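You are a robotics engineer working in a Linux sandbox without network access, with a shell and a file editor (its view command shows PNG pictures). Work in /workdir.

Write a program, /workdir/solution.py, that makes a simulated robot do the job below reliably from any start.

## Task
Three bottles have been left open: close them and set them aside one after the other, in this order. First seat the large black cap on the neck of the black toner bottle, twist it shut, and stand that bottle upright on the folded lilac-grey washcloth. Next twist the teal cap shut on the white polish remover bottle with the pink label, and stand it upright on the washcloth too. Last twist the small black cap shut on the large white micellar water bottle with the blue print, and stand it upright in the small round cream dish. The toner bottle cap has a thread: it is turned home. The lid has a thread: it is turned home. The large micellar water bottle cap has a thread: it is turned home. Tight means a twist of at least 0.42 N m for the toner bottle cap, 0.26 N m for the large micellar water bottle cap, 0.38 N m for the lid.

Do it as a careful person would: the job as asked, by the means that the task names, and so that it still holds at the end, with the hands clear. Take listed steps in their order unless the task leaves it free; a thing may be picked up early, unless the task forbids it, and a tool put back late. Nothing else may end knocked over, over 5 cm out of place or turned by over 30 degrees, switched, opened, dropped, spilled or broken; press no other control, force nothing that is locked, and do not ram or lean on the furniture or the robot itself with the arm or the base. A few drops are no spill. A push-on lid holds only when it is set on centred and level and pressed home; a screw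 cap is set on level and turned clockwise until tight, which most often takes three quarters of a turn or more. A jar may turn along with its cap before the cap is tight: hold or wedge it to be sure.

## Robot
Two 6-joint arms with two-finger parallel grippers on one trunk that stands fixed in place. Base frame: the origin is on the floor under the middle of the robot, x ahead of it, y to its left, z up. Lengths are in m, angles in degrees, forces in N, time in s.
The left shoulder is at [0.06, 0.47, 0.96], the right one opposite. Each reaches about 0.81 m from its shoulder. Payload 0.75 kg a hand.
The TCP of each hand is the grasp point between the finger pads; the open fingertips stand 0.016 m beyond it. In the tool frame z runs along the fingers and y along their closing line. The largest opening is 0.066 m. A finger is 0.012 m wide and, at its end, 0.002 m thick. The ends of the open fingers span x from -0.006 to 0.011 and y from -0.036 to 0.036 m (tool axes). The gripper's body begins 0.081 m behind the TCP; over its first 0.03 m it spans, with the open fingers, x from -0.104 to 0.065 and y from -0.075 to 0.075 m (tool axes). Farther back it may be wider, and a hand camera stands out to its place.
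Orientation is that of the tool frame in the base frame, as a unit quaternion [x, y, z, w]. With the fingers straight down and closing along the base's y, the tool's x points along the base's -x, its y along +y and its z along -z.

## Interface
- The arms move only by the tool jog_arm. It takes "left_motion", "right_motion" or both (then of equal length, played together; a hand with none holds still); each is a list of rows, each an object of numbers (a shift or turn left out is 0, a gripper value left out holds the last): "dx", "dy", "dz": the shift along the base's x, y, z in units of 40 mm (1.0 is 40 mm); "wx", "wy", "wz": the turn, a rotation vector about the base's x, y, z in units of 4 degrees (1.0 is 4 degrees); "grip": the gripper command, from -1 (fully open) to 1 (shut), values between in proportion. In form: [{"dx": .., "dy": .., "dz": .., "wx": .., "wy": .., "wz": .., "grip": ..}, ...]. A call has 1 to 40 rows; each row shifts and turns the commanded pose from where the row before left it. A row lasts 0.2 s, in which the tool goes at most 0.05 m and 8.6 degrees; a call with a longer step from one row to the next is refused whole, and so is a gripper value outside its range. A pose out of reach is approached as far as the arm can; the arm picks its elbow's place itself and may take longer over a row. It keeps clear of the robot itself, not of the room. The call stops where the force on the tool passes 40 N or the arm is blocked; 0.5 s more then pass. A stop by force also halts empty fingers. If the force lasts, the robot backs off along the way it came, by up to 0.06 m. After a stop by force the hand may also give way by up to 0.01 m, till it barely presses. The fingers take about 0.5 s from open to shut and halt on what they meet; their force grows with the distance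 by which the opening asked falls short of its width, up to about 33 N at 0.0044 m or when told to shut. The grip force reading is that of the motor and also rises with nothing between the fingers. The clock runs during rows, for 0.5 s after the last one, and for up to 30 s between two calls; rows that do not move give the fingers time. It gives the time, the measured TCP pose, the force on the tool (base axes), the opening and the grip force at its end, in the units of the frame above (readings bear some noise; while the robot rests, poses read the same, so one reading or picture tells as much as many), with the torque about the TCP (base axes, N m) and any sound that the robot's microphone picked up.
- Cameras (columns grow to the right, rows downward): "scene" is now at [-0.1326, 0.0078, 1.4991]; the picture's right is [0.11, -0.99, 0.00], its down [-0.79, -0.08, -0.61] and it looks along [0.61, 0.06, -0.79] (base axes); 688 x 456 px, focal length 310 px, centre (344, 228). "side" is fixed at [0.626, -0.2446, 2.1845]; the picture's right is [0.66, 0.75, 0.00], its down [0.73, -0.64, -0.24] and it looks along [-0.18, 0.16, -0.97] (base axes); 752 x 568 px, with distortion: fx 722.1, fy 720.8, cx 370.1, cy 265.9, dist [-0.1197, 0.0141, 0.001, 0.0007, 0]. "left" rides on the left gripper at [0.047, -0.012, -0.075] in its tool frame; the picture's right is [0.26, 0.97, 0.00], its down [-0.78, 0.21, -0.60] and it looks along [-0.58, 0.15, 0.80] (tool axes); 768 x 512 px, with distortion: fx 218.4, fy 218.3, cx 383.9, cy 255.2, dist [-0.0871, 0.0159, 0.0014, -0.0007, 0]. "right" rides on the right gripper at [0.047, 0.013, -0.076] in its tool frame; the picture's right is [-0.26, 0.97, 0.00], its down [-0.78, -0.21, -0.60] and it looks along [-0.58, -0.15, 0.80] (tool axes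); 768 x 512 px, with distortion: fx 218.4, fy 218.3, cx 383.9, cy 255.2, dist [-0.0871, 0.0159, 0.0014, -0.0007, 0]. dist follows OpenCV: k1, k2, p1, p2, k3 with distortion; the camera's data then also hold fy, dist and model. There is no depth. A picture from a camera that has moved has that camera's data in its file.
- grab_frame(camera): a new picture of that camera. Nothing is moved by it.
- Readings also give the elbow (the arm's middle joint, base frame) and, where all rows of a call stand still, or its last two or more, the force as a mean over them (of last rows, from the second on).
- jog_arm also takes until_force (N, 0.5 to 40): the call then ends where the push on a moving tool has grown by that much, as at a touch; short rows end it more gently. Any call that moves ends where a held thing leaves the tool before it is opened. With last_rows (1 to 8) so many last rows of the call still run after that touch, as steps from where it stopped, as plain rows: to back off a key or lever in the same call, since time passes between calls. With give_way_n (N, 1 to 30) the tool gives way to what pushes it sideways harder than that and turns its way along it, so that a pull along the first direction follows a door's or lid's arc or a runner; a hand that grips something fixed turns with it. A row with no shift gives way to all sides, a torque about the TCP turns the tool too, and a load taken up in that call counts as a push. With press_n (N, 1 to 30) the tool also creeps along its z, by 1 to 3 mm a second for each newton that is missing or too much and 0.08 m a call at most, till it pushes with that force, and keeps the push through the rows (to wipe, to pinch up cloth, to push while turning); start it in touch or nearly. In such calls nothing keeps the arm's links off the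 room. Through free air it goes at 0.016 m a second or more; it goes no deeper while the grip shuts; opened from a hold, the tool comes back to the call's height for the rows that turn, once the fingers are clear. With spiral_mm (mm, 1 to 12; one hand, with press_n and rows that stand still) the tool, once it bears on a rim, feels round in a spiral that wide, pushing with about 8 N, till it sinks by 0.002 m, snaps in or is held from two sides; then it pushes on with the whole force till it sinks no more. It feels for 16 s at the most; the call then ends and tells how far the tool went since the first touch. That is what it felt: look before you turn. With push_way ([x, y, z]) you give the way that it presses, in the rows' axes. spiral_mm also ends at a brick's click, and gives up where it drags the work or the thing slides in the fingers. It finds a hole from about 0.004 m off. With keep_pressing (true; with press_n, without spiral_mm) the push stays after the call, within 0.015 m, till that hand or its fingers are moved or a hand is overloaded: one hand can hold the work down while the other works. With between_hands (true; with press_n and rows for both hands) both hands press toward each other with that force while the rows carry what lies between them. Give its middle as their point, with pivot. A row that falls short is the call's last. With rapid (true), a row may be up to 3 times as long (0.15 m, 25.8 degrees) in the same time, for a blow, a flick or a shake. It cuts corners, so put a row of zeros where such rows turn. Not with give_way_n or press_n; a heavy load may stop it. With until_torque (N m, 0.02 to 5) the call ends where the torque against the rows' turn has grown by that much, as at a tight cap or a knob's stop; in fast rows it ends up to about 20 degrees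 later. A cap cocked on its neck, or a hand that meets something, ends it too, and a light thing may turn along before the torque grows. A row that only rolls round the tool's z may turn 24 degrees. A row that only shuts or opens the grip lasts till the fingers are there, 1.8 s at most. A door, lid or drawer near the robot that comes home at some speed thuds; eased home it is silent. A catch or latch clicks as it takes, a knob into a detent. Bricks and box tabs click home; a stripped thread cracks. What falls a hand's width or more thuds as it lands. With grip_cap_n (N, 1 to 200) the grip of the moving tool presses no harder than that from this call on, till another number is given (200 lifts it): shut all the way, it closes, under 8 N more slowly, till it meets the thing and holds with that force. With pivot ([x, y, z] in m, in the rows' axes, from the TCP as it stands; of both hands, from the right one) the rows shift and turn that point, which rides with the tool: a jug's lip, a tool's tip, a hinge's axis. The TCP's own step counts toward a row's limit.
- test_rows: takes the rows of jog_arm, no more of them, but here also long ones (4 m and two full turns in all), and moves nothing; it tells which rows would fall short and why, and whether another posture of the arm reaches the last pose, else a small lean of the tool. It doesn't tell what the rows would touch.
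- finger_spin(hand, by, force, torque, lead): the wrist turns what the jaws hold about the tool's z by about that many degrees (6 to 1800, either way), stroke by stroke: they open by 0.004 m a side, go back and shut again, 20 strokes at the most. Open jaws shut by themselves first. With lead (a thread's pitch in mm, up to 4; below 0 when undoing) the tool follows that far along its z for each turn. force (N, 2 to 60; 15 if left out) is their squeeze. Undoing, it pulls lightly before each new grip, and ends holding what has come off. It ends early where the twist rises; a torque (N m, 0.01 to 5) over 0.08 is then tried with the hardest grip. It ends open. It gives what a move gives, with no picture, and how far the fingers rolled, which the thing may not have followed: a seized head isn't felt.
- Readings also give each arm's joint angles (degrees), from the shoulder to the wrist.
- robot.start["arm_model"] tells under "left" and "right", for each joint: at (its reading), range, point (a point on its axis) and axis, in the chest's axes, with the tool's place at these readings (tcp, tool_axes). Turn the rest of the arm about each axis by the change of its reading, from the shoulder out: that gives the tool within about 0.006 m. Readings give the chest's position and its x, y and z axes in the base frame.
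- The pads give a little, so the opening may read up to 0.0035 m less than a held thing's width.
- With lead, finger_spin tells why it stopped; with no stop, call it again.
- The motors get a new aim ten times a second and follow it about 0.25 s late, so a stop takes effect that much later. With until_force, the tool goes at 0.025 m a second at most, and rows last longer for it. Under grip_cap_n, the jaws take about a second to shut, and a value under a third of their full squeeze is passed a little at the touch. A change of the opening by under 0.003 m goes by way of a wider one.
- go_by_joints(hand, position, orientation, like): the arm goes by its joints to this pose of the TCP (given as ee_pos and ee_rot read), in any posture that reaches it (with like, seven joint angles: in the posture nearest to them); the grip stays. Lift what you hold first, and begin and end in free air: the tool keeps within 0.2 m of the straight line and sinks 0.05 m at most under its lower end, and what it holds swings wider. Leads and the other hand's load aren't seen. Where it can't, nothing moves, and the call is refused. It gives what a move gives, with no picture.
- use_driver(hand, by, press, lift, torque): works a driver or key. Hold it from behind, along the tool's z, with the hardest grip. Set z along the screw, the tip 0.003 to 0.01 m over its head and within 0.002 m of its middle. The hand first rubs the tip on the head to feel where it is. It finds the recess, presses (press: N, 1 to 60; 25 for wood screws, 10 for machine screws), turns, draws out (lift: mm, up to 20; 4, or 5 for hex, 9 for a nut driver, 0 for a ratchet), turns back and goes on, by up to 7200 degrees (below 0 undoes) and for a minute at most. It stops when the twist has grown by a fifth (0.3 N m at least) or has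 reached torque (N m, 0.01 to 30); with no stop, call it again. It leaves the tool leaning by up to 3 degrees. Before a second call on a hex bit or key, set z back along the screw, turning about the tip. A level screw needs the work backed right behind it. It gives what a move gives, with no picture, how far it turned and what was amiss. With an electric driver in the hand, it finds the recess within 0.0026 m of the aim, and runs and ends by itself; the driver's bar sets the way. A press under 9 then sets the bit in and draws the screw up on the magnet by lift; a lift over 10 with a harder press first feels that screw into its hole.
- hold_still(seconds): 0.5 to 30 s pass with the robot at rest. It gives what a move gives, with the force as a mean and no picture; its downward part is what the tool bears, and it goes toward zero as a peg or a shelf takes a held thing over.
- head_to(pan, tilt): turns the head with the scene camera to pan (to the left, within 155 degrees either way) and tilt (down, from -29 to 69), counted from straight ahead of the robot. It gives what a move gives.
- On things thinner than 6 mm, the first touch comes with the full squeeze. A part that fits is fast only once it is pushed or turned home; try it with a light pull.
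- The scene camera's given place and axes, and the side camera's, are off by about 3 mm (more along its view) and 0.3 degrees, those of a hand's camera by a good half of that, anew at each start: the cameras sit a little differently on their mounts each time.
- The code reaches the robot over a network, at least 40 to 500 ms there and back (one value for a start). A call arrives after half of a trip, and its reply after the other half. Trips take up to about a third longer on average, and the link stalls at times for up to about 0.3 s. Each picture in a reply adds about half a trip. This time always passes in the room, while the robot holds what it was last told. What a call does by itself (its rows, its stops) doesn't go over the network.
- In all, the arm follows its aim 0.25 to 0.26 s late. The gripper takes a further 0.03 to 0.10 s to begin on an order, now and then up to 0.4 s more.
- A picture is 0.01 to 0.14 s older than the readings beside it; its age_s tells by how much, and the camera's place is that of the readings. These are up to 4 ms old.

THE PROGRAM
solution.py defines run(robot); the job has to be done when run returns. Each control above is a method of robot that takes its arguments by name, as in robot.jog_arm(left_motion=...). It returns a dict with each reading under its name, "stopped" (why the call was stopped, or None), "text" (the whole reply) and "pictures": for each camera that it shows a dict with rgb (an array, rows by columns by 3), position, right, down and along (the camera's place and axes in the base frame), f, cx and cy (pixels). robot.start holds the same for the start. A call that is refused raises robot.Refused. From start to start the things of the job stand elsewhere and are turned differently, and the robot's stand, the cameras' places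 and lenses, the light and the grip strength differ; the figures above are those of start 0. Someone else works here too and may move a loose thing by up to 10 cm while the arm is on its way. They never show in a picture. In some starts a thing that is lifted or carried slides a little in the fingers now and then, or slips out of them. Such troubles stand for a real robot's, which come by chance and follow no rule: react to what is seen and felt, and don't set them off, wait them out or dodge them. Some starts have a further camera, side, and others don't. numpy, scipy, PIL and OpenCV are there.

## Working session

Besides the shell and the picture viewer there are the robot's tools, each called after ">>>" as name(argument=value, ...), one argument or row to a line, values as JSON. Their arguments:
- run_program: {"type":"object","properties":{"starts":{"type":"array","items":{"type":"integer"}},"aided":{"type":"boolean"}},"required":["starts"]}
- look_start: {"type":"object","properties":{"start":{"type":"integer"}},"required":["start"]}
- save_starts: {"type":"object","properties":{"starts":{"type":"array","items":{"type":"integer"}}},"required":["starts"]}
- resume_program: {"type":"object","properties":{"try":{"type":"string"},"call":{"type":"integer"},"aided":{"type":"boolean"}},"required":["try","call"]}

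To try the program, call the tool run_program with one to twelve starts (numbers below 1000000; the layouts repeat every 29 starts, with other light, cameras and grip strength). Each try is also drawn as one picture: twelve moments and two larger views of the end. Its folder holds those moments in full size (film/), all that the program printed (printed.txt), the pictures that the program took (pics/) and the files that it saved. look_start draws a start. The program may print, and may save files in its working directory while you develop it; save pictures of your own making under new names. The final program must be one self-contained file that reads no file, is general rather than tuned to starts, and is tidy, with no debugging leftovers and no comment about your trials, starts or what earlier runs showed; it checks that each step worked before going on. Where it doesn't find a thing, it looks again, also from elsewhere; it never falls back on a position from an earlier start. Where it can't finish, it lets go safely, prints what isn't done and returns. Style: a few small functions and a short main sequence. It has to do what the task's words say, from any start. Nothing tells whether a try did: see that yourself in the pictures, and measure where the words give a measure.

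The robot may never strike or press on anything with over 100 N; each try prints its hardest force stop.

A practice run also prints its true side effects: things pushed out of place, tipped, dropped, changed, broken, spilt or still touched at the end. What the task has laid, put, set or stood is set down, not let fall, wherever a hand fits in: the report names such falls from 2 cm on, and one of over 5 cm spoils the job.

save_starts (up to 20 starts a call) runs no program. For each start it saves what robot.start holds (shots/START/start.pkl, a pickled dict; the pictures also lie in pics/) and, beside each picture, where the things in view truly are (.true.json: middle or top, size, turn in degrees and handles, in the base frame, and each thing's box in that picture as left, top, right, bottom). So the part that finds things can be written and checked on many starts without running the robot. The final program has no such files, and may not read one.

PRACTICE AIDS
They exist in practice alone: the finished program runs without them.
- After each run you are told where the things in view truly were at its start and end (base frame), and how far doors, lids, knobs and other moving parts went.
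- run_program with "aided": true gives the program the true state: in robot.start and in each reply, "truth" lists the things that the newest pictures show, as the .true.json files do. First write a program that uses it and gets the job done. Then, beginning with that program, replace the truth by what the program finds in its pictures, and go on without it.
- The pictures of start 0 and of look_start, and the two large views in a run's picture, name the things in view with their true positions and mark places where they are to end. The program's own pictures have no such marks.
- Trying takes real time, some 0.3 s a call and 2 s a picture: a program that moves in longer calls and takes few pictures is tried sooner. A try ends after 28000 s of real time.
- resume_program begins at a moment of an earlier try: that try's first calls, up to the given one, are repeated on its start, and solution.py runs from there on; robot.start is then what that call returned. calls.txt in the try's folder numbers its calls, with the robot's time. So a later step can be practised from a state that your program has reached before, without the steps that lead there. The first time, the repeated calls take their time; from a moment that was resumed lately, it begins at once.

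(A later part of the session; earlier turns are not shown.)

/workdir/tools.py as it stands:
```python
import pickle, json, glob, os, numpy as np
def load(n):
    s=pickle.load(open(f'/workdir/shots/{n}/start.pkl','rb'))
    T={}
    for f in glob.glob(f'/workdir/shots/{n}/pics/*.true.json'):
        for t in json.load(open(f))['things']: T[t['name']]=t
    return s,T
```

```bash
cd /workdir && python3 -c "
from tools import *
np.set_printoptions(linewidth=200,precision=3,suppress=True)
N=['toner bottle','polish remover bottle','large micellar water bottle','trinket dish','toner bottle cap','lid','large micellar water bottle cap','washcloth']
for n in range(40):
    s,T=load(n)
    print(n,len(s['pictures']),' | '.join('%.3f %.3f'%tuple(T[k]['centre'][:2]) if k in T else '-' for k in N), T['toner bottle cap']['yaw'],T['toner bottle cap']['foot_top_z'][0], [s['pictures'][c]['f'] for c in s['pictures']])
print(set((k,tuple(t.get('size',[]))) for n in range(40) for k,t in load(n)[1].items()))
for n in range(40):
    s,T=load(n); p=s['pictures'].get('side'); print(n,p['position'],p['along'],p['rgb'].shape, s['pictures']['scene']['position'], s['pictures']['left']['dist'], s['pictures']['left']['cx'], s['pictures']['left']['rgb'].shape)
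"
python3 -c "
from tools import *
import cv2
ims=[cv2.resize(load(n)[0]['pictures']['scene']['rgb'],None,fx=.7,fy=.7,interpolation=cv2.INTER_AREA) for n in range(12)]
cv2.imwrite('m_scene.png',np.vstack([np.hstack(ims[i*3:i*3+3]) for i in range(4)])[:,:,::-1])
ims=[cv2.resize(load(n)[0]['pictures']['side']['rgb'],(500,378),interpolation=cv2.INTER_AREA) for n in range(12)]
cv2.imwrite('m_side.png',np.vstack([np.hstack(ims[i*3:i*3+3]) for i in range(4)])[:,:,::-1])
"
```

```text
0 4 0.400 -0.158 | 0.511 -0.196 | 0.528 -0.327 | 0.450 -0.017 | 0.304 -0.078 | 0.346 -0.035 | 0.396 -0.071 | 0.589 0.177 -135.0 0.82 [309.8, 218.4, 218.4, 722.1]
1 4 0.414 -0.221 | 0.584 -0.242 | 0.544 -0.327 | 0.457 -0.003 | 0.339 -0.113 | 0.382 -0.071 | 0.431 -0.106 | 0.625 0.141 -135.0 0.82 [257.5, 218.4, 218.4, 722.1]
2 4 0.332 -0.162 | 0.432 -0.186 | 0.483 -0.322 | 0.385 -0.015 | 0.269 -0.113 | 0.311 -0.071 | 0.361 -0.106 | 0.554 0.141 -135.0 0.82 [357.5, 218.4, 218.4, 613.9]
3 4 0.351 -0.132 | 0.485 -0.140 | 0.527 -0.291 | 0.435 0.022 | 0.304 -0.078 | 0.346 -0.035 | 0.396 -0.071 | 0.589 0.177 -135.0 0.82 [330.3, 218.4, 218.4, 595.2]
4 4 0.317 -0.163 | 0.461 -0.198 | 0.501 -0.285 | 0.388 -0.001 | 0.269 -0.113 | 0.311 -0.071 | 0.361 -0.106 | 0.554 0.141 -135.0 0.82 [323.6, 218.4, 218.4, 549.8]
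5 4 0.389 -0.182 | 0.505 -0.137 | 0.491 -0.286 | 0.469 -0.018 | 0.339 -0.113 | 0.382 -0.071 | 0.431 -0.106 | 0.625 0.141 -135.0 0.82 [287.9, 218.4, 218.4, 681.6]
6 4 0.372 -0.168 | 0.506 -0.206 | 0.542 -0.317 | 0.458 -0.018 | 0.304 -0.078 | 0.346 -0.035 | 0.396 -0.071 | 0.589 0.177 -135.0 0.82 [323.3, 218.4, 218.4, 620.3]
7 4 0.317 -0.170 | 0.448 -0.250 | 0.473 -0.334 | 0.415 -0.047 | 0.269 -0.113 | 0.311 -0.071 | 0.361 -0.106 | 0.554 0.141 -135.0 0.82 [298.5, 218.4, 218.4, 549.5]
8 4 0.395 -0.177 | 0.505 -0.167 | 0.482 -0.274 | 0.473 -0.012 | 0.304 -0.078 | 0.346 -0.035 | 0.396 -0.071 | 0.589 0.177 -135.0 0.82 [311.7, 218.4, 218.4, 645.1]
9 4 0.386 -0.181 | 0.479 -0.222 | 0.521 -0.292 | 0.465 -0.008 | 0.304 -0.078 | 0.346 -0.035 | 0.396 -0.071 | 0.589 0.177 -135.0 0.82 [346.5, 218.4, 218.4, 722.1]
10 4 0.336 -0.187 | 0.462 -0.245 | 0.503 -0.349 | 0.396 -0.020 | 0.269 -0.113 | 0.311 -0.071 | 0.361 -0.106 | 0.554 0.141 -135.0 0.82 [349.2, 218.4, 218.4, 614.5]
11 4 0.342 -0.194 | 0.486 -0.219 | 0.512 -0.310 | 0.472 -0.085 | 0.304 -0.148 | 0.346 -0.106 | 0.396 -0.141 | 0.589 0.106 -135.0 0.82 [273.5, 218.4, 218.4, 670.5]
12 4 0.407 -0.187 | 0.511 -0.141 | 0.544 -0.296 | 0.457 -0.008 | 0.339 -0.113 | 0.382 -0.071 | 0.431 -0.106 | 0.625 0.141 -135.0 0.82 [295.7, 218.4, 218.4, 586.9]
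13 4 0.430 -0.143 | 0.503 -0.120 | 0.595 -0.268 | 0.530 -0.004 | 0.375 -0.078 | 0.417 -0.035 | 0.467 -0.071 | 0.660 0.177 -135.0 0.82 [354.9, 218.4, 218.4, 595.5]
14 4 0.351 -0.221 | 0.439 -0.206 | 0.474 -0.327 | 0.450 -0.045 | 0.304 -0.148 | 0.346 -0.106 | 0.396 -0.141 | 0.589 0.106 -135.0 0.82 [313.9, 218.4, 218.4, 657.6]
15 4 0.363 -0.139 | 0.464 -0.107 | 0.490 -0.274 | 0.462 0.017 | 0.304 -0.078 | 0.346 -0.035 | 0.396 -0.071 | 0.589 0.177 -135.0 0.82 [262.8, 218.4, 218.4, 577.0]
16 4 0.419 -0.150 | 0.508 -0.127 | 0.566 -0.231 | 0.537 -0.002 | 0.375 -0.078 | 0.417 -0.035 | 0.467 -0.071 | 0.660 0.177 -135.0 0.82 [301.2, 218.4, 218.4, 583.5]
17 4 0.330 -0.103 | 0.457 -0.090 | 0.472 -0.204 | 0.422 0.037 | 0.269 -0.042 | 0.311 0.000 | 0.361 -0.035 | 0.554 0.212 -135.0 0.82 [319.9, 218.4, 218.4, 641.9]
18 4 0.385 -0.159 | 0.468 -0.124 | 0.509 -0.263 | 0.422 0.039 | 0.304 -0.078 | 0.346 -0.035 | 0.396 -0.071 | 0.589 0.177 -135.0 0.82 [268.8, 218.4, 218.4, 567.8]
19 4 0.397 -0.086 | 0.508 -0.088 | 0.570 -0.201 | 0.496 0.048 | 0.339 -0.042 | 0.382 0.000 | 0.431 -0.035 | 0.625 0.212 -135.0 0.82 [262.9, 218.4, 218.4, 590.7]
20 4 0.314 -0.105 | 0.442 -0.115 | 0.434 -0.221 | 0.428 0.049 | 0.269 -0.042 | 0.311 0.000 | 0.361 -0.035 | 0.554 0.212 -135.0 0.82 [351.0, 218.4, 218.4, 722.1]
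21 4 0.367 -0.128 | 0.508 -0.170 | 0.538 -0.292 | 0.428 0.033 | 0.304 -0.078 | 0.346 -0.035 | 0.396 -0.071 | 0.589 0.177 -135.0 0.82 [270.4, 218.4, 218.4, 604.4]
22 4 0.332 -0.161 | 0.428 -0.142 | 0.467 -0.264 | 0.393 -0.006 | 0.269 -0.113 | 0.311 -0.071 | 0.361 -0.106 | 0.554 0.141 -135.0 0.82 [283.8, 218.4, 218.4, 666.5]
23 4 0.361 -0.141 | 0.455 -0.129 | 0.513 -0.278 | 0.445 0.007 | 0.304 -0.078 | 0.346 -0.035 | 0.396 -0.071 | 0.589 0.177 -135.0 0.82 [264.5, 218.4, 218.4, 505.4]
24 4 0.403 -0.208 | 0.512 -0.245 | 0.557 -0.335 | 0.477 0.001 | 0.339 -0.113 | 0.382 -0.071 | 0.431 -0.106 | 0.625 0.141 -135.0 0.82 [282.0, 218.4, 218.4, 642.1]
25 4 0.397 -0.107 | 0.484 -0.074 | 0.534 -0.238 | 0.436 0.091 | 0.304 -0.007 | 0.346 0.035 | 0.396 0.000 | 0.589 0.247 -135.0 0.82 [293.4, 218.4, 218.4, 623.6]
26 4 0.342 -0.133 | 0.498 -0.143 | 0.515 -0.252 | 0.419 0.036 | 0.304 -0.078 | 0.346 -0.035 | 0.396 -0.071 | 0.589 0.177 -135.0 0.82 [298.9, 218.4, 218.4, 722.1]
27 4 0.368 -0.101 | 0.460 -0.088 | 0.494 -0.219 | 0.462 0.049 | 0.339 -0.042 | 0.382 0.000 | 0.431 -0.035 | 0.625 0.212 -135.0 0.82 [264.7, 218.4, 218.4, 722.1]
28 4 0.356 -0.197 | 0.430 -0.175 | 0.480 -0.319 | 0.438 -0.030 | 0.269 -0.113 | 0.311 -0.071 | 0.361 -0.106 | 0.554 0.141 -135.0 0.82 [265.5, 218.4, 218.4, 722.1]
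29 4 0.400 -0.158 | 0.511 -0.197 | 0.528 -0.327 | 0.450 -0.017 | 0.304 -0.078 | 0.346 -0.035 | 0.396 -0.071 | 0.589 0.177 -135.0 0.82 [260.5, 218.4, 218.4, 489.3]
30 4 0.414 -0.221 | 0.584 -0.242 | 0.544 -0.327 | 0.457 -0.004 | 0.339 -0.113 | 0.382 -0.071 | 0.431 -0.106 | 0.625 0.141 -135.0 0.82 [266.7, 218.4, 218.4, 722.1]
31 4 0.332 -0.162 | 0.432 -0.186 | 0.483 -0.322 | 0.385 -0.015 | 0.269 -0.113 | 0.311 -0.071 | 0.361 -0.106 | 0.554 0.141 -135.0 0.82 [288.9, 218.4, 218.4, 528.5]
32 4 0.351 -0.132 | 0.485 -0.140 | 0.527 -0.291 | 0.435 0.022 | 0.304 -0.078 | 0.346 -0.035 | 0.396 -0.071 | 0.589 0.177 -135.0 0.82 [293.7, 218.4, 218.4, 722.1]
33 4 0.317 -0.163 | 0.461 -0.198 | 0.501 -0.285 | 0.388 -0.001 | 0.269 -0.113 | 0.311 -0.071 | 0.361 -0.106 | 0.554 0.141 -135.0 0.82 [281.9, 218.4, 218.4, 613.4]
34 4 0.389 -0.182 | 0.505 -0.137 | 0.491 -0.286 | 0.469 -0.018 | 0.339 -0.113 | 0.382 -0.071 | 0.431 -0.106 | 0.625 0.141 -135.0 0.82 [293.7, 218.4, 218.4, 621.6]
35 4 0.372 -0.168 | 0.506 -0.206 | 0.542 -0.317 | 0.458 -0.018 | 0.304 -0.078 | 0.346 -0.035 | 0.396 -0.071 | 0.589 0.177 -135.0 0.82 [332.8, 218.4, 218.4, 663.7]
36 4 0.317 -0.170 | 0.448 -0.250 | 0.473 -0.334 | 0.415 -0.047 | 0.269 -0.113 | 0.311 -0.071 | 0.361 -0.106 | 0.554 0.141 -135.0 0.82 [327.9, 218.4, 218.4, 575.7]
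37 4 0.395 -0.177 | 0.505 -0.167 | 0.482 -0.274 | 0.473 -0.012 | 0.304 -0.078 | 0.346 -0.035 | 0.396 -0.071 | 0.589 0.177 -135.0 0.82 [288.1, 218.4, 218.4, 641.4]
38 4 0.386 -0.181 | 0.479 -0.222 | 0.521 -0.292 | 0.465 -0.008 | 0.304 -0.078 | 0.346 -0.035 | 0.396 -0.071 | 0.589 0.177 -135.0 0.82 [303.0, 218.4, 218.4, 507.6]
39 4 0.336 -0.187 | 0.462 -0.245 | 0.503 -0.349 | 0.396 -0.020 | 0.269 -0.113 | 0.311 -0.071 | 0.361 -0.106 | 0.554 0.141 -135.0 0.82 [337.4, 218.4, 218.4, 604.3]
{('door knob', ()), ('large micellar water bottle', (0.054, 0.054, 0.134)), ('lid', (0.028, 0.028, 0.018)), ('toner bottle', (0.044, 0.044, 0.156)), ('toner bottle cap', (0.04, 0.04, 0.04)), ('large micellar water bottle cap', (0.026, 0.026, 0.018)), ('room door', ()), ('latch bolt', ()), ('polish remover bottle', (0.048, 0.048, 0.133)), ('trinket dish', (0.086, 0.086, 0.033)), ('washcloth', ())}
0 [ 0.626 -0.245  2.184] [-0.178  0.157 -0.971] (568, 752, 3) [-0.133  0.008  1.499] [-0.087  0.016  0.001 -0.001  0.   ] 383.9 (512, 768, 3)
1 [ 0.633 -0.099  2.276] [-0.223  0.009 -0.975] (568, 752, 3) [-0.127 -0.019  1.511] [-0.087  0.016  0.001 -0.001  0.   ] 383.9 (512, 768, 3)
2 [0.102 0.204 1.855] [ 0.337 -0.15  -0.93 ] (568, 752, 3) [-0.124 -0.016  1.516] [-0.087  0.016  0.001 -0.001  0.   ] 383.9 (512, 768, 3)
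3 [ 0.488 -0.243  1.837] [-0.145  0.151 -0.978] (568, 752, 3) [-0.127 -0.013  1.508] [-0.087  0.016  0.001 -0.001  0.   ] 383.9 (512, 768, 3)
4 [ 0.389 -0.15   1.845] [-0.074  0.037 -0.997] (568, 752, 3) [-0.133 -0.013  1.499] [-0.087  0.016  0.001 -0.001  0.   ] 383.9 (512, 768, 3)
5 [ 0.597 -0.145  1.809] [-0.252  0.147 -0.957] (568, 752, 3) [-0.134 -0.025  1.502] [-0.087  0.016  0.001 -0.001  0.   ] 383.9 (512, 768, 3)
6 [ 0.727 -0.208  1.803] [-0.379  0.194 -0.905] (568, 752, 3) [-0.134  0.001  1.496] [-0.087  0.016  0.001 -0.001  0.   ] 383.9 (512, 768, 3)
7 [ 0.541 -0.29   1.88 ] [-0.228  0.26  -0.938] (568, 752, 3) [-0.137 -0.002  1.493] [-0.087  0.016  0.001 -0.001  0.   ] 383.9 (512, 768, 3)
8 [ 0.573 -0.218  1.803] [-0.224  0.21  -0.952] (568, 752, 3) [-0.125  0.008  1.51 ] [-0.087  0.016  0.001 -0.001  0.   ] 383.9 (512, 768, 3)
9 [ 0.553 -0.305  2.169] [-0.121  0.172 -0.978] (568, 752, 3) [-0.129  0.005  1.504] [-0.087  0.016  0.001 -0.001  0.   ] 383.9 (512, 768, 3)
10 [ 0.439 -0.217  1.916] [-0.061  0.107 -0.992] (568, 752, 3) [-0.128 -0.012  1.506] [-0.087  0.016  0.001 -0.001  0.   ] 383.9 (512, 768, 3)
11 [ 0.718 -0.191  1.779] [-0.449  0.13  -0.884] (568, 752, 3) [-0.13  -0.008  1.503] [-0.087  0.016  0.001 -0.001  0.   ] 383.9 (512, 768, 3)
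12 [ 0.69  -0.054  1.817] [-0.31  -0.123 -0.943] (568, 752, 3) [-0.121 -0.01   1.519] [-0.087  0.016  0.001 -0.001  0.   ] 383.9 (512, 768, 3)
13 [0.586 0.243 1.798] [-0.193 -0.302 -0.934] (568, 752, 3) [-0.121 -0.018  1.524] [-0.087  0.016  0.001 -0.001  0.   ] 383.9 (512, 768, 3)
14 [ 0.548 -0.197  1.904] [-0.19   0.159 -0.969] (568, 752, 3) [-0.134 -0.003  1.496] [-0.087  0.016  0.001 -0.001  0.   ] 383.9 (512, 768, 3)
15 [0.676 0.148 1.785] [-0.307 -0.257 -0.916] (568, 752, 3) [-0.13  -0.015  1.504] [-0.087  0.016  0.001 -0.001  0.   ] 383.9 (512, 768, 3)
16 [ 0.456 -0.126  1.827] [-0.103  0.062 -0.993] (568, 752, 3) [-0.122  0.013  1.519] [-0.087  0.016  0.001 -0.001  0.   ] 383.9 (512, 768, 3)
17 [ 0.456 -0.034  1.843] [-0.152  0.078 -0.985] (568, 752, 3) [-0.131  0.002  1.501] [-0.087  0.016  0.001 -0.001  0.   ] 383.9 (512, 768, 3)
18 [0.653 0.077 1.815] [-0.279 -0.211 -0.937] (568, 752, 3) [-0.124  0.013  1.514] [-0.087  0.016  0.001 -0.001  0.   ] 383.9 (512, 768, 3)
19 [0.538 0.215 1.821] [-0.171 -0.208 -0.963] (568, 752, 3) [-0.123  0.016  1.516] [-0.087  0.016  0.001 -0.001  0.   ] 383.9 (512, 768, 3)
20 [ 0.47  -0.02   2.185] [-0.175  0.021 -0.984] (568, 752, 3) [-0.125 -0.006  1.511] [-0.087  0.016  0.001 -0.001  0.   ] 383.9 (512, 768, 3)
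21 [ 0.575 -0.149  1.85 ] [-0.188  0.14  -0.972] (568, 752, 3) [-0.122 -0.012  1.518] [-0.087  0.016  0.001 -0.001  0.   ] 383.9 (512, 768, 3)
22 [ 0.648 -0.231  1.77 ] [-0.354  0.237 -0.904] (568, 752, 3) [-0.128 -0.024  1.512] [-0.087  0.016  0.001 -0.001  0.   ] 383.9 (512, 768, 3)
23 [ 0.362 -0.07   1.849] [ 0.047  0.009 -0.999] (568, 752, 3) [-0.121 -0.012  1.52 ] [-0.087  0.016  0.001 -0.001  0.   ] 383.9 (512, 768, 3)
24 [ 0.472 -0.144  1.853] [-0.142  0.001 -0.99 ] (568, 752, 3) [-0.128  0.002  1.505] [-0.087  0.016  0.001 -0.001  0.   ] 383.9 (512, 768, 3)
25 [ 0.594 -0.104  1.85 ] [-0.238  0.142 -0.961] (568, 752, 3) [-0.137  0.     1.493] [-0.087  0.016  0.001 -0.001  0.   ] 383.9 (512, 768, 3)
26 [ 0.58  -0.137  2.183] [-0.165  0.109 -0.98 ] (568, 752, 3) [-0.13  -0.014  1.505] [-0.087  0.016  0.001 -0.001  0.   ] 383.9 (512, 768, 3)
27 [ 0.309 -0.075  2.177] [ 0.023  0.034 -0.999] (568, 752, 3) [-0.13  -0.013  1.504] [-0.087  0.016  0.001 -0.001  0.   ] 383.9 (512, 768, 3)
28 [ 0.398 -0.121  2.295] [-0.015  0.045 -0.999] (568, 752, 3) [-0.126  0.001  1.508] [-0.087  0.016  0.001 -0.001  0.   ] 383.9 (512, 768, 3)
29 [ 0.42  -0.208  1.85 ] [-0.134  0.134 -0.982] (568, 752, 3) [-0.124  0.014  1.515] [-0.087  0.016  0.001 -0.001  0.   ] 383.9 (512, 768, 3)
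30 [ 0.558 -0.287  2.171] [-0.109  0.153 -0.982] (568, 752, 3) [-0.131 -0.02   1.505] [-0.087  0.016  0.001 -0.001  0.   ] 383.9 (512, 768, 3)
31 [ 0.437 -0.149  1.851] [-0.148  0.108 -0.983] (568, 752, 3) [-0.122  0.002  1.515] [-0.087  0.016  0.001 -0.001  0.   ] 383.9 (512, 768, 3)
32 [ 0.463 -0.209  2.2  ] [-0.081  0.076 -0.994] (568, 752, 3) [-0.134  0.002  1.497] [-0.087  0.016  0.001 -0.001  0.   ] 383.9 (512, 768, 3)
33 [ 0.418 -0.118  1.847] [-0.172  0.023 -0.985] (568, 752, 3) [-0.138 -0.009  1.492] [-0.087  0.016  0.001 -0.001  0.   ] 383.9 (512, 768, 3)
34 [ 0.593 -0.096  1.814] [-0.295  0.004 -0.956] (568, 752, 3) [-0.12   0.009  1.522] [-0.087  0.016  0.001 -0.001  0.   ] 383.9 (512, 768, 3)
35 [ 0.395 -0.204  1.852] [-0.024  0.076 -0.997] (568, 752, 3) [-0.132 -0.006  1.499] [-0.087  0.016  0.001 -0.001  0.   ] 383.9 (512, 768, 3)
36 [ 0.389 -0.231  1.835] [-0.116  0.09  -0.989] (568, 752, 3) [-0.135 -0.004  1.495] [-0.087  0.016  0.001 -0.001  0.   ] 383.9 (512, 768, 3)
37 [ 0.53  -0.225  1.808] [-0.162  0.196 -0.967] (568, 752, 3) [-0.137 -0.011  1.495] [-0.087  0.016  0.001 -0.001  0.   ] 383.9 (512, 768, 3)
38 [ 0.48  -0.141  1.849] [-0.121  0.154 -0.981] (568, 752, 3) [-0.136 -0.003  1.495] [-0.087  0.016  0.001 -0.001  0.   ] 383.9 (512, 768, 3)
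39 [ 0.499 -0.255  1.9  ] [-0.129  0.16  -0.979] (568, 752, 3) [-0.128 -0.018  1.508] [-0.087  0.016  0.001 -0.001  0.   ] 383.9 (512, 768, 3)
```

View /workdir/m_scene.png

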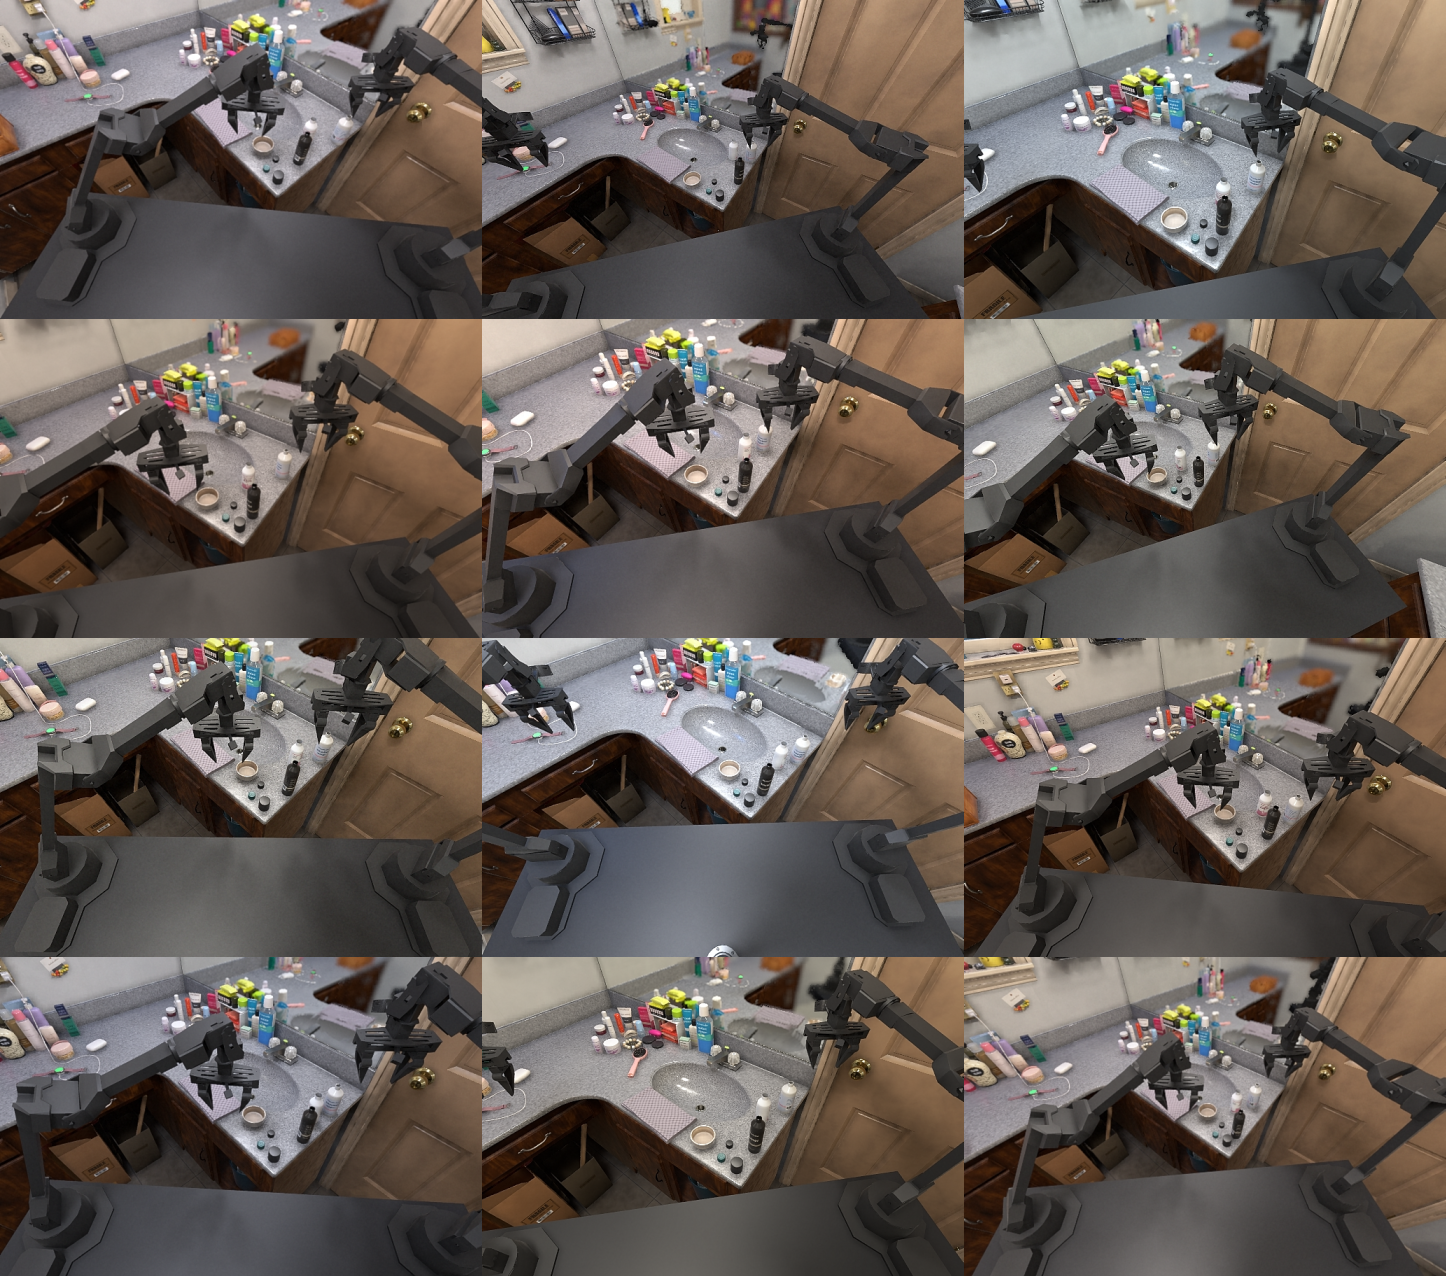

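View /workdir/m_side.png

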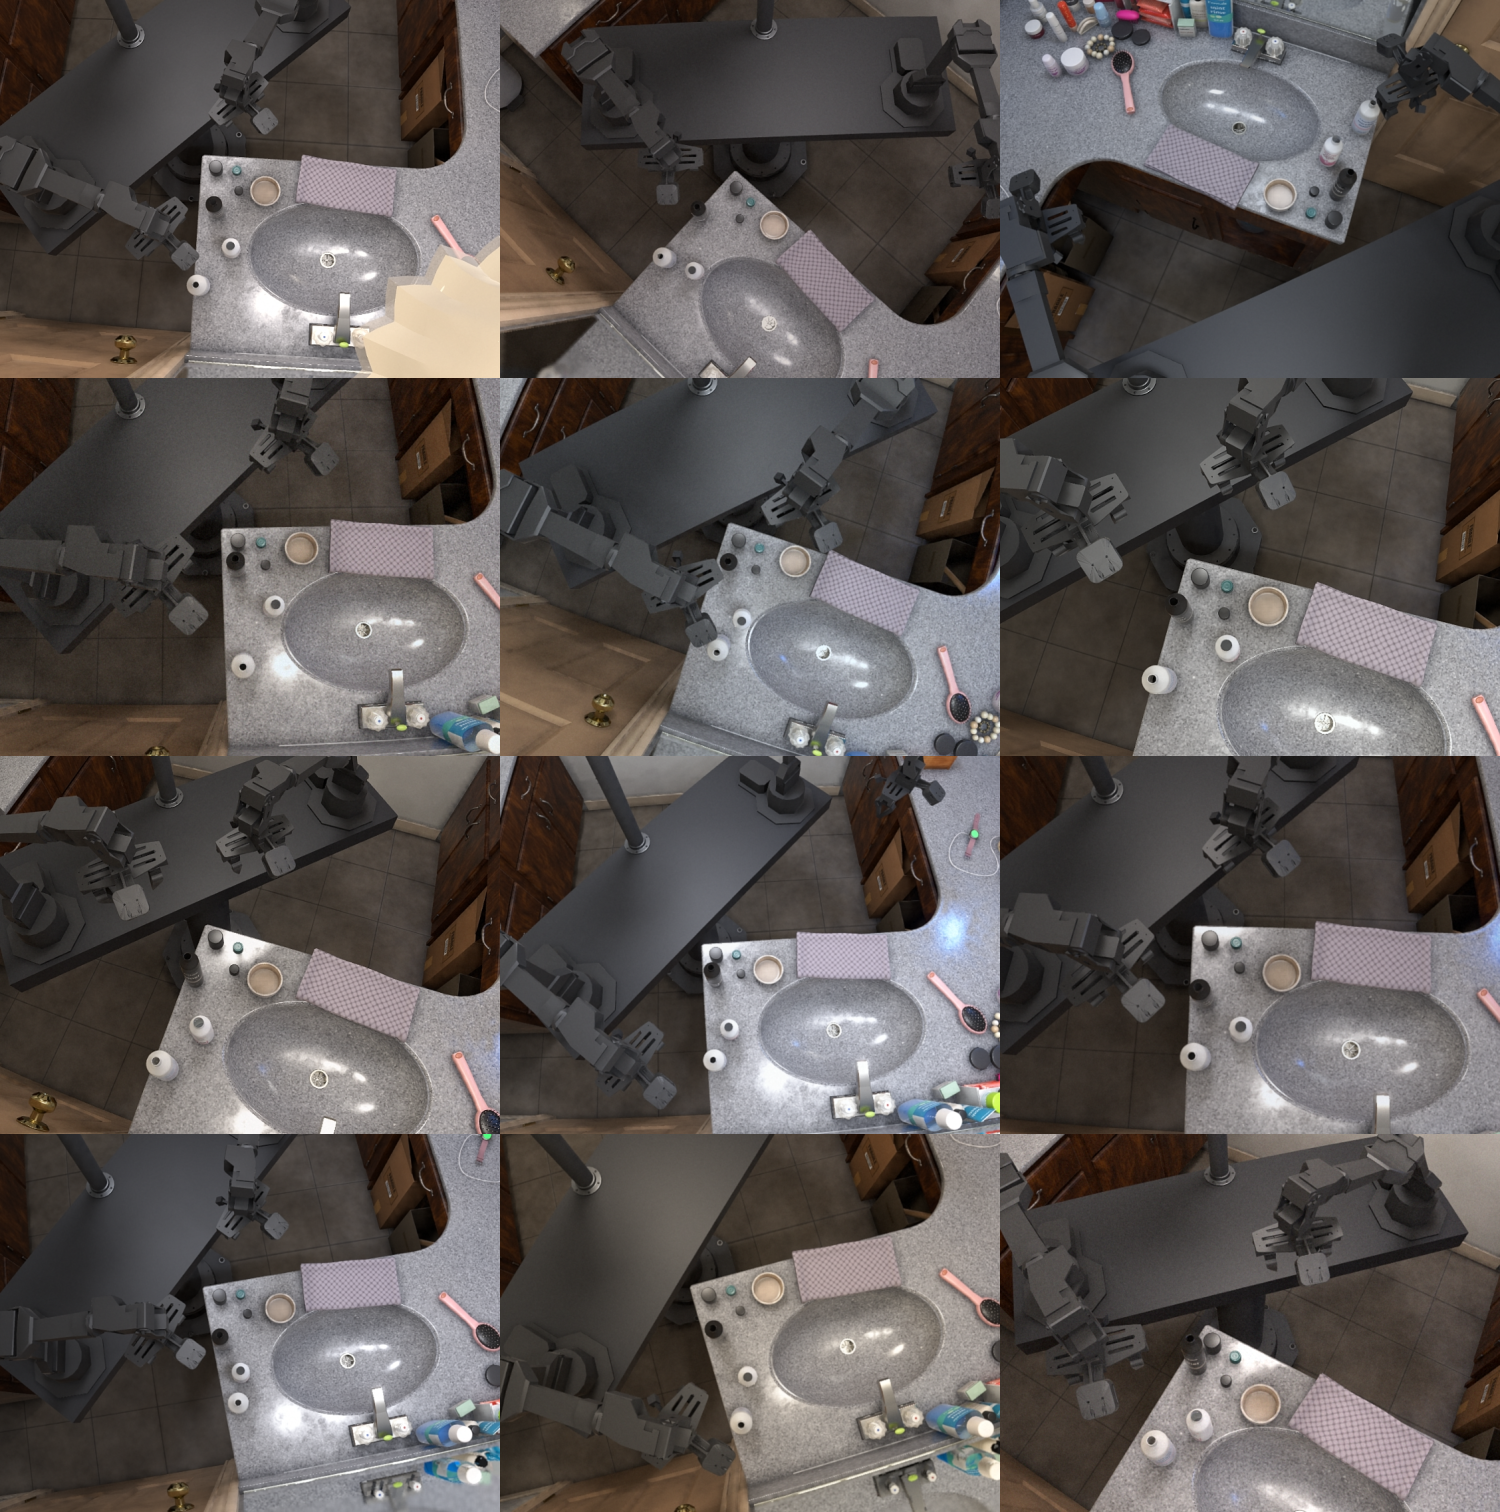

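```bash
cd /workdir && python3 -c "
from tools import *
import cv2
out=[]
for n in (2,7,1,10):
    s,T=load(n)
    b=[t['box'] for t in json.load(open(f'shots/{n}/pics/000_scene.true.json'))['things'] if t['name']=='trinket dish'][0]
    cx,cy=(b[0]+b[2])//2,(b[1]+b[3])//2
    out.append(cv2.resize(s['pictures']['scene']['rgb'][cy-100:cy+80,cx-120:cx+140],None,fx=3,fy=3,interpolation=cv2.INTER_CUBIC))
cv2.imwrite('v.png',np.vstack([np.hstack(out[:2]),np.hstack(out[2:])])[:,:,::-1])
"
```

```text
(no output)
```

View /workdir/v.png

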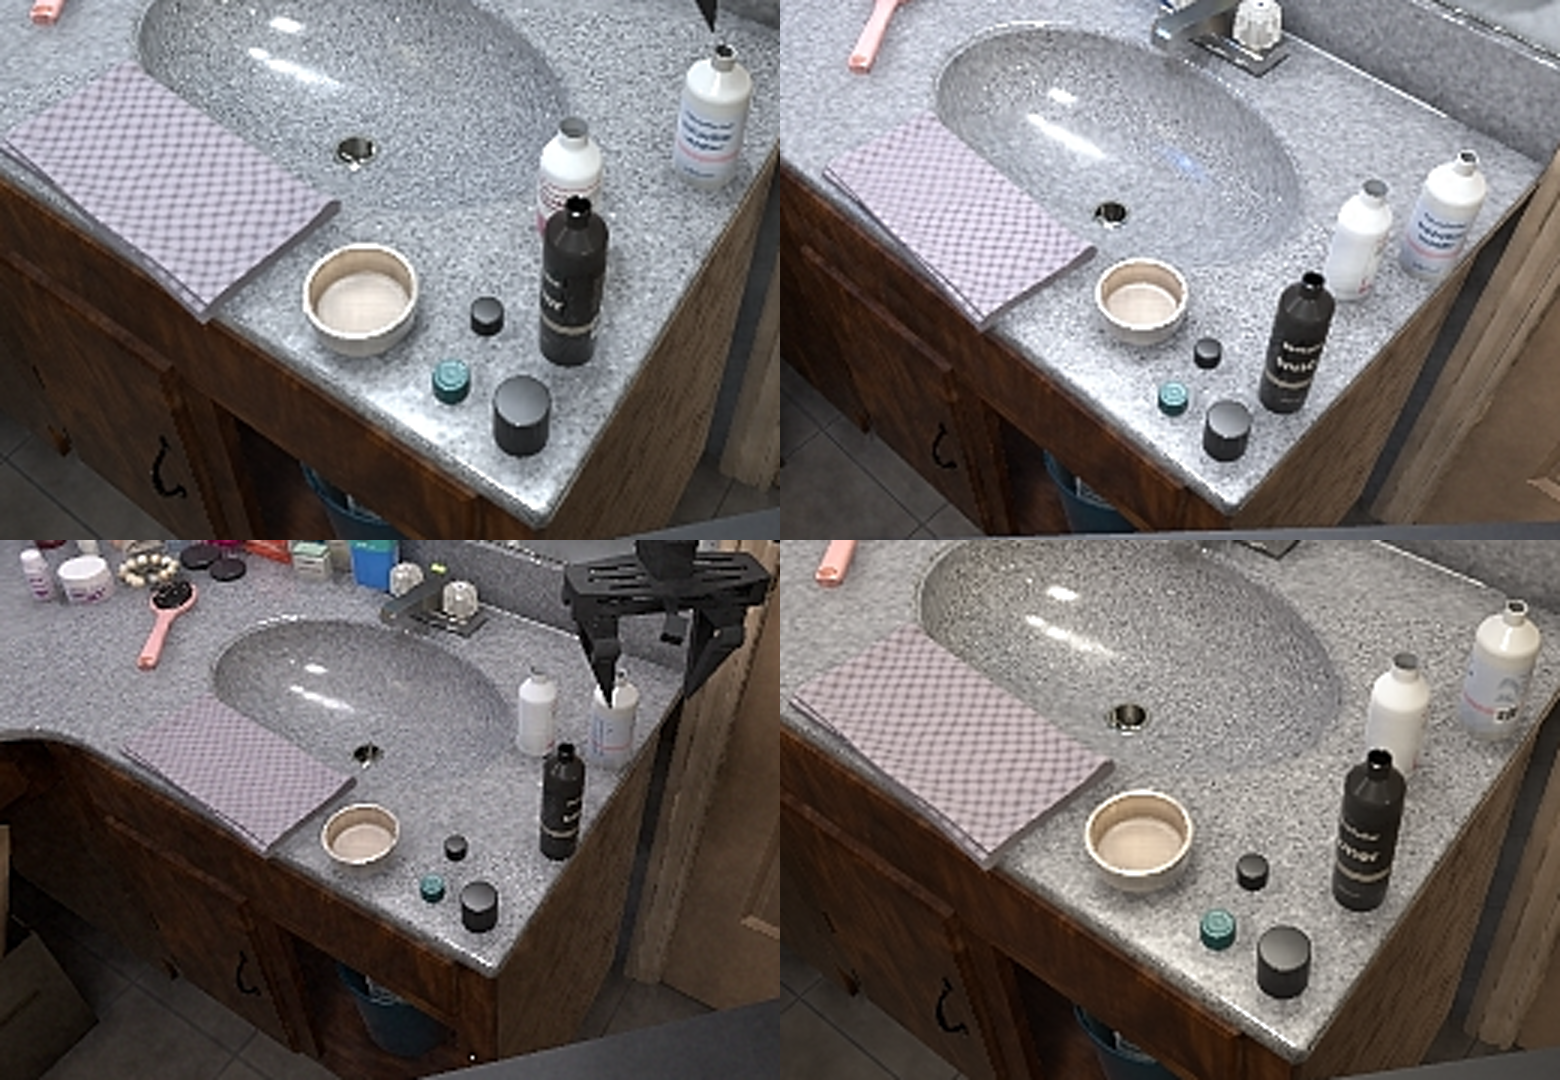

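```bash
cd /workdir && mkdir -p dev && cat > dev/base0.py <<'E'
import pickle, time
import numpy as np, cv2
from scipy.spatial.transform import Rotation as Rot
np.set_printoptions(precision=4, suppress=True, linewidth=200)
LOG=[]
SH={'left':np.array([.06,.47,.96]),'right':np.array([.06,-.47,.96])}
def frame(yaw, pitch=90, roll=0):
    """fingers head along yaw, pitched down; roll 0 = tool x down/back"""
    base=np.array([[0,0,1],[0,1,0],[-1,0,0.]])
    return Rot.from_euler('ZY',[yaw,pitch],degrees=True)*Rot.from_matrix(base)*Rot.from_euler('z',roll,degrees=True)
def heading(h,p): d=np.array(p[:2])-SH[h][:2]; return np.degrees(np.arctan2(d[1],d[0]))
class Arm:
    def __init__(s,robot,h):
        s.r=robot; s.h=h; s.last=robot.start; s.sync()
    def sync(s):
        s.cp=s.p.copy(); s.cR=s.R
    @property
    def p(s): return np.array(s.last[s.h+'_ee_pos'])
    @property
    def R(s): return Rot.from_quat(s.last[s.h+'_ee_rot'])
    def rows(s,d,w,n,grip=None):
        r=dict(zip(('dx','dy','dz','wx','wy','wz'),map(float,np.r_[np.array(d)/.04,np.array(w)/4]/n)))
        if grip is not None: r['grip']=grip
        return [dict(r) for _ in range(n)]
    def jog(s,rows,tag='',**k):
        s.last=s.r.jog_arm(**{s.h+'_motion':rows},**k); s.show(tag); return s.last
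    def show(s,tag):
        l=s.last;h=s.h
        print(f"{l['t']:6.1f} {h[0]} {tag} p",s.p,'e',((s.p-s.cp)*1e3).round(1),'r',(s.R*s.cR.inv()).as_rotvec(degrees=True).round(1),'F',l[h+'_ft_force'],'T',l[h+'_torque'],'o',l[h+'_opening'],l[h+'_finger_force'],'q',l[h+'_joint angles'],l['stopped'] or '',{k:v for k,v in l.items() if k not in s.r.start})
    def to(s,p=None,R=None,grip=None,v=.03,w=7,tag='',**k):
        p=s.cp if p is None else np.array(p,float); R=s.cR if R is None else R
        d=p-s.cp; rv=(R*s.cR.inv()).as_rotvec(degrees=True)
        n=int(min(40,max(1,np.ceil(np.linalg.norm(d)/v),np.ceil(np.linalg.norm(rv)/w))))
        s.cp=p;s.cR=R
        return s.jog(s.rows(d,rv,n,grip),tag,**k)
def snap(robot,cam,tag=''):
    r=robot.grab_frame(camera=cam); r['tag']=tag; LOG.append(r); return r
def save(): pickle.dump(LOG,open('log.pkl','wb'))
def truth(r): return {t['name']:t for t in r.get('truth',[])}
E
cat > dev/e1.py <<'E'
def run(robot):
    L=Arm(robot,'left');R=Arm(robot,'right')
    print(robot.start['truth'])
    T=truth(robot.start)
    L.to([.3,.35,1.1]); print(L.last['text']); print(L.last.keys(), L.last['pictures'].keys())
    R.to([.25,-.35,1.12])
    for i in range(3): R.to()
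    r=snap(robot,'scene'); print(r['text'])
    c=np.array(T['lid']['centre'])
    for n,z in (('toner bottle cap',1.08),('toner bottle cap',1.02),('lid',1.02),('toner bottle',1.08),('toner bottle',1.02),('polish remover bottle',1.05),('polish remover bottle',1.0),('large micellar water bottle',1.05),('large micellar water bottle',1.0)):
        c=np.array(T[n]['centre']); c[2]=z
        R.to(c,frame(heading('right',c)),tag=n); snap(robot,'right',n); snap(robot,'scene',n)
    save()
E
cat dev/base0.py dev/e1.py > solution.py
```

```text
(no output)
```

>>> run_program(
  starts=[0],
  aided=true,
)

```text
start 0: the program ran to its end; ended at 36 s after 33 calls; force stops 0; side effects: none; picture: runs/003_start0/film.png
truly, at the start (base frame, m): toner bottle middle [0.4, -0.158, 0.898], turned 88.0 degrees; washcloth middle [0.589, 0.177, 0.825], its own corners [[0.654, 0.322, 0.823], [0.438, 0.142, 0.823], [0.441, 0.136, 0.829], [0.656, 0.316, 0.829]], 53% lying open; polish remover bottle middle [0.511, -0.196, 0.886], turned -155.0 degrees; large micellar water bottle middle [0.528, -0.327, 0.887], turned 59.0 degrees; trinket dish middle [0.45, -0.017, 0.837], turned -53.0 degrees; toner bottle cap middle [0.304, -0.078, 0.84], turned -135.0 degrees; lid middle [0.346, -0.035, 0.829], turned -135.0 degrees; large micellar water bottle cap middle [0.396, -0.071, 0.829], turned -135.0 degrees; door knob middle [0.57, -0.591, 0.977], turned to -0.0 degrees (shut 0.0, open 50.0)
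truly, at the end (base frame, m): toner bottle middle [0.4, -0.158, 0.898], turned 88.0 degrees; washcloth middle [0.589, 0.177, 0.825], its own corners [[0.654, 0.322, 0.823], [0.438, 0.142, 0.823], [0.441, 0.136, 0.829], [0.656, 0.316, 0.829]], 53% lying open; polish remover bottle middle [0.511, -0.196, 0.886], turned -155.0 degrees; large micellar water bottle middle [0.528, -0.327, 0.887], turned 59.0 degrees; trinket dish middle [0.45, -0.017, 0.837], turned -53.0 degrees; latch bolt middle [0.61, -0.549, 0.977], slid to -0.0 (shut 0.0, open 0.013); door knob middle [0.57, -0.591, 0.977], turned to -0.0 degrees (shut 0.0, open 50.0); large micellar water bottle cap middle [0.396, -0.071, 0.829], turned -135.0 degrees; toner bottle cap middle [0.304, -0.078, 0.84], turned -135.0 degrees; cold tap middle [0.847, -0.167, 0.866], turned to 0.0 degrees (shut 0.0, open 120.0); lid middle [0.346, -0.035, 0.829], turned -135.0 degrees
truly, parts that move: door knob turns from 0 (shut) to 50 (open) degrees: -0 at the start, -0 to -0 on the way, -0 at the end; cold tap turns from 0 (shut) to 120 (open) degrees: 0 at the start, 0 to 0 on the way, 0 at the end; hot tap turns from 0 (shut) to 120 (open) degrees: 0 at the start, 0 to 0 on the way, 0 at the end; latch bolt slides from 0 (shut) to 13 (open) mm: -0 at the start, -0 to -0 on the way, -0 at the end
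8.31, -5.6, 2.98], 'right_mean force': [8.68, 3.92, 4.82], "right joints allow a turn about the tool's z of": [140.0, -200.0]}
taken
  12.0 r toner bottle cap p [ 0.3047 -0.0834  1.0818] e [ 0.7 -5.4  1.8] r [ 0.2  0.5 -0.7] F [-9.8, -16.1, -9.9] T [0.27, -0.2, -0.05] o 0.0659 0.0 q [57.4, 21.3, 0.0, 56.5, 0.6, 102.3, 0.1]  {"right joints allow a turn about the tool's z of": [170.0, -170.0]}
  14.8 r toner bottle cap p [ 0.305  -0.0787  1.012 ] e [ 1.  -0.7 -8. ] r [-1.   1.3 -0.5] F [10.1, 15.9, 4.7] T [-0.31, 0.12, -0.04] o 0.0659 0.1 q [57.7, 21.8, 0.0, 69.1, 0.6, 90.6, 0.0]  {"right joints allow a turn about the tool's z of": [170.0, -170.0]}
  17.5 r lid p [ 0.3433 -0.0364  1.019 ] e [-2.7 -1.4 -1. ] r [0.4 0.5 0.2] F [-12.7, -19.6, -9.1] T [0.26, -0.14, -0.02] o 0.0659 0.1 q [56.6, 35.2, 0.0, 45.7, 0.6, 99.1, -0.2]  {"right joints allow a turn about the tool's z of": [170.0, -170.0]}
  20.6 r toner bottle p [ 0.4037 -0.1541  1.065 ] e [  3.7   3.9 -15. ] r [-0.9  1.6 -0.1] F [6.8, 6.9, -2.2] T [0.22, -0.32, -0.04] o 0.0659 0.1 q [42.4, 24.5, 0.0, 54.6, 0.5, 102.7, 0.1]  {"right joints allow a turn about the tool's z of": [170.0, -170.0]}
  23.4 r toner bottle p [ 0.4011 -0.1565  1.0086] e [  1.1   1.5 -11.4] r [-0.9  1.9 -0.2] F [16.4, 15.5, 5.0] T [-0.31, 0.22, -0.03] o 0.0659 0.1 q [42.3, 22.6, 0.0, 68.5, 0.6, 90.9, -0.1]  {"right joints allow a turn about the tool's z of": [170.0, -170.0]}
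  26.5 r polish remover bottle p [ 0.5077 -0.1956  1.048 ] e [-3.3  0.4 -2. ] r [0.4 0.6 0.2] F [-20.5, -11.8, -10.6] T [0.06, -0.2, -0.02] o 0.0659 0.0 q [31.2, 42.1, 0.0, 27.4, 0.7, 110.8, 0.0]  {"right joints allow a turn about the tool's z of": [170.0, -170.0]}
  29.1 r polish remover bottle p [ 0.5114 -0.1951  0.9832] e [  0.4   0.9 -16.8] r [-0.5  2.1 -0.1] F [25.5, 17.1, 5.3] T [-0.21, 0.24, -0.05] o 0.0659 0.0 q [31.1, 39.7, 0.0, 44.5, 0.7, 97.9, -0.1]  {"right joints allow a turn about the tool's z of": [170.0, -170.0]}
  32.2 r large micellar water bottle p [ 0.5304 -0.3262  1.0335] e [  2.4   0.8 -16.5] r [0.1 1.4 0.1] F [23.9, 7.7, 5.2] T [0.14, -0.36, -0.04] o 0.0659 0.0 q [16.8, 29.4, 0.0, 52.7, 0.5, 99.2, -0.3]  {"right joints allow a turn about the tool's z of": [170.0, -170.0]}
  34.8 r large micellar water bottle p [ 0.5283 -0.3271  0.986 ] e [  0.3  -0.1 -14. ] r [-0.   1.7  0.1] F [23.2, 6.4, 3.8] T [-0.05, 0.28, 0.0] o 0.0659 0.1 q [16.8, 28.6, 0.0, 63.2, 0.5, 89.9, -0.5]  {"right joints allow a turn about the tool's z of": [170.0, -170.0]}
```

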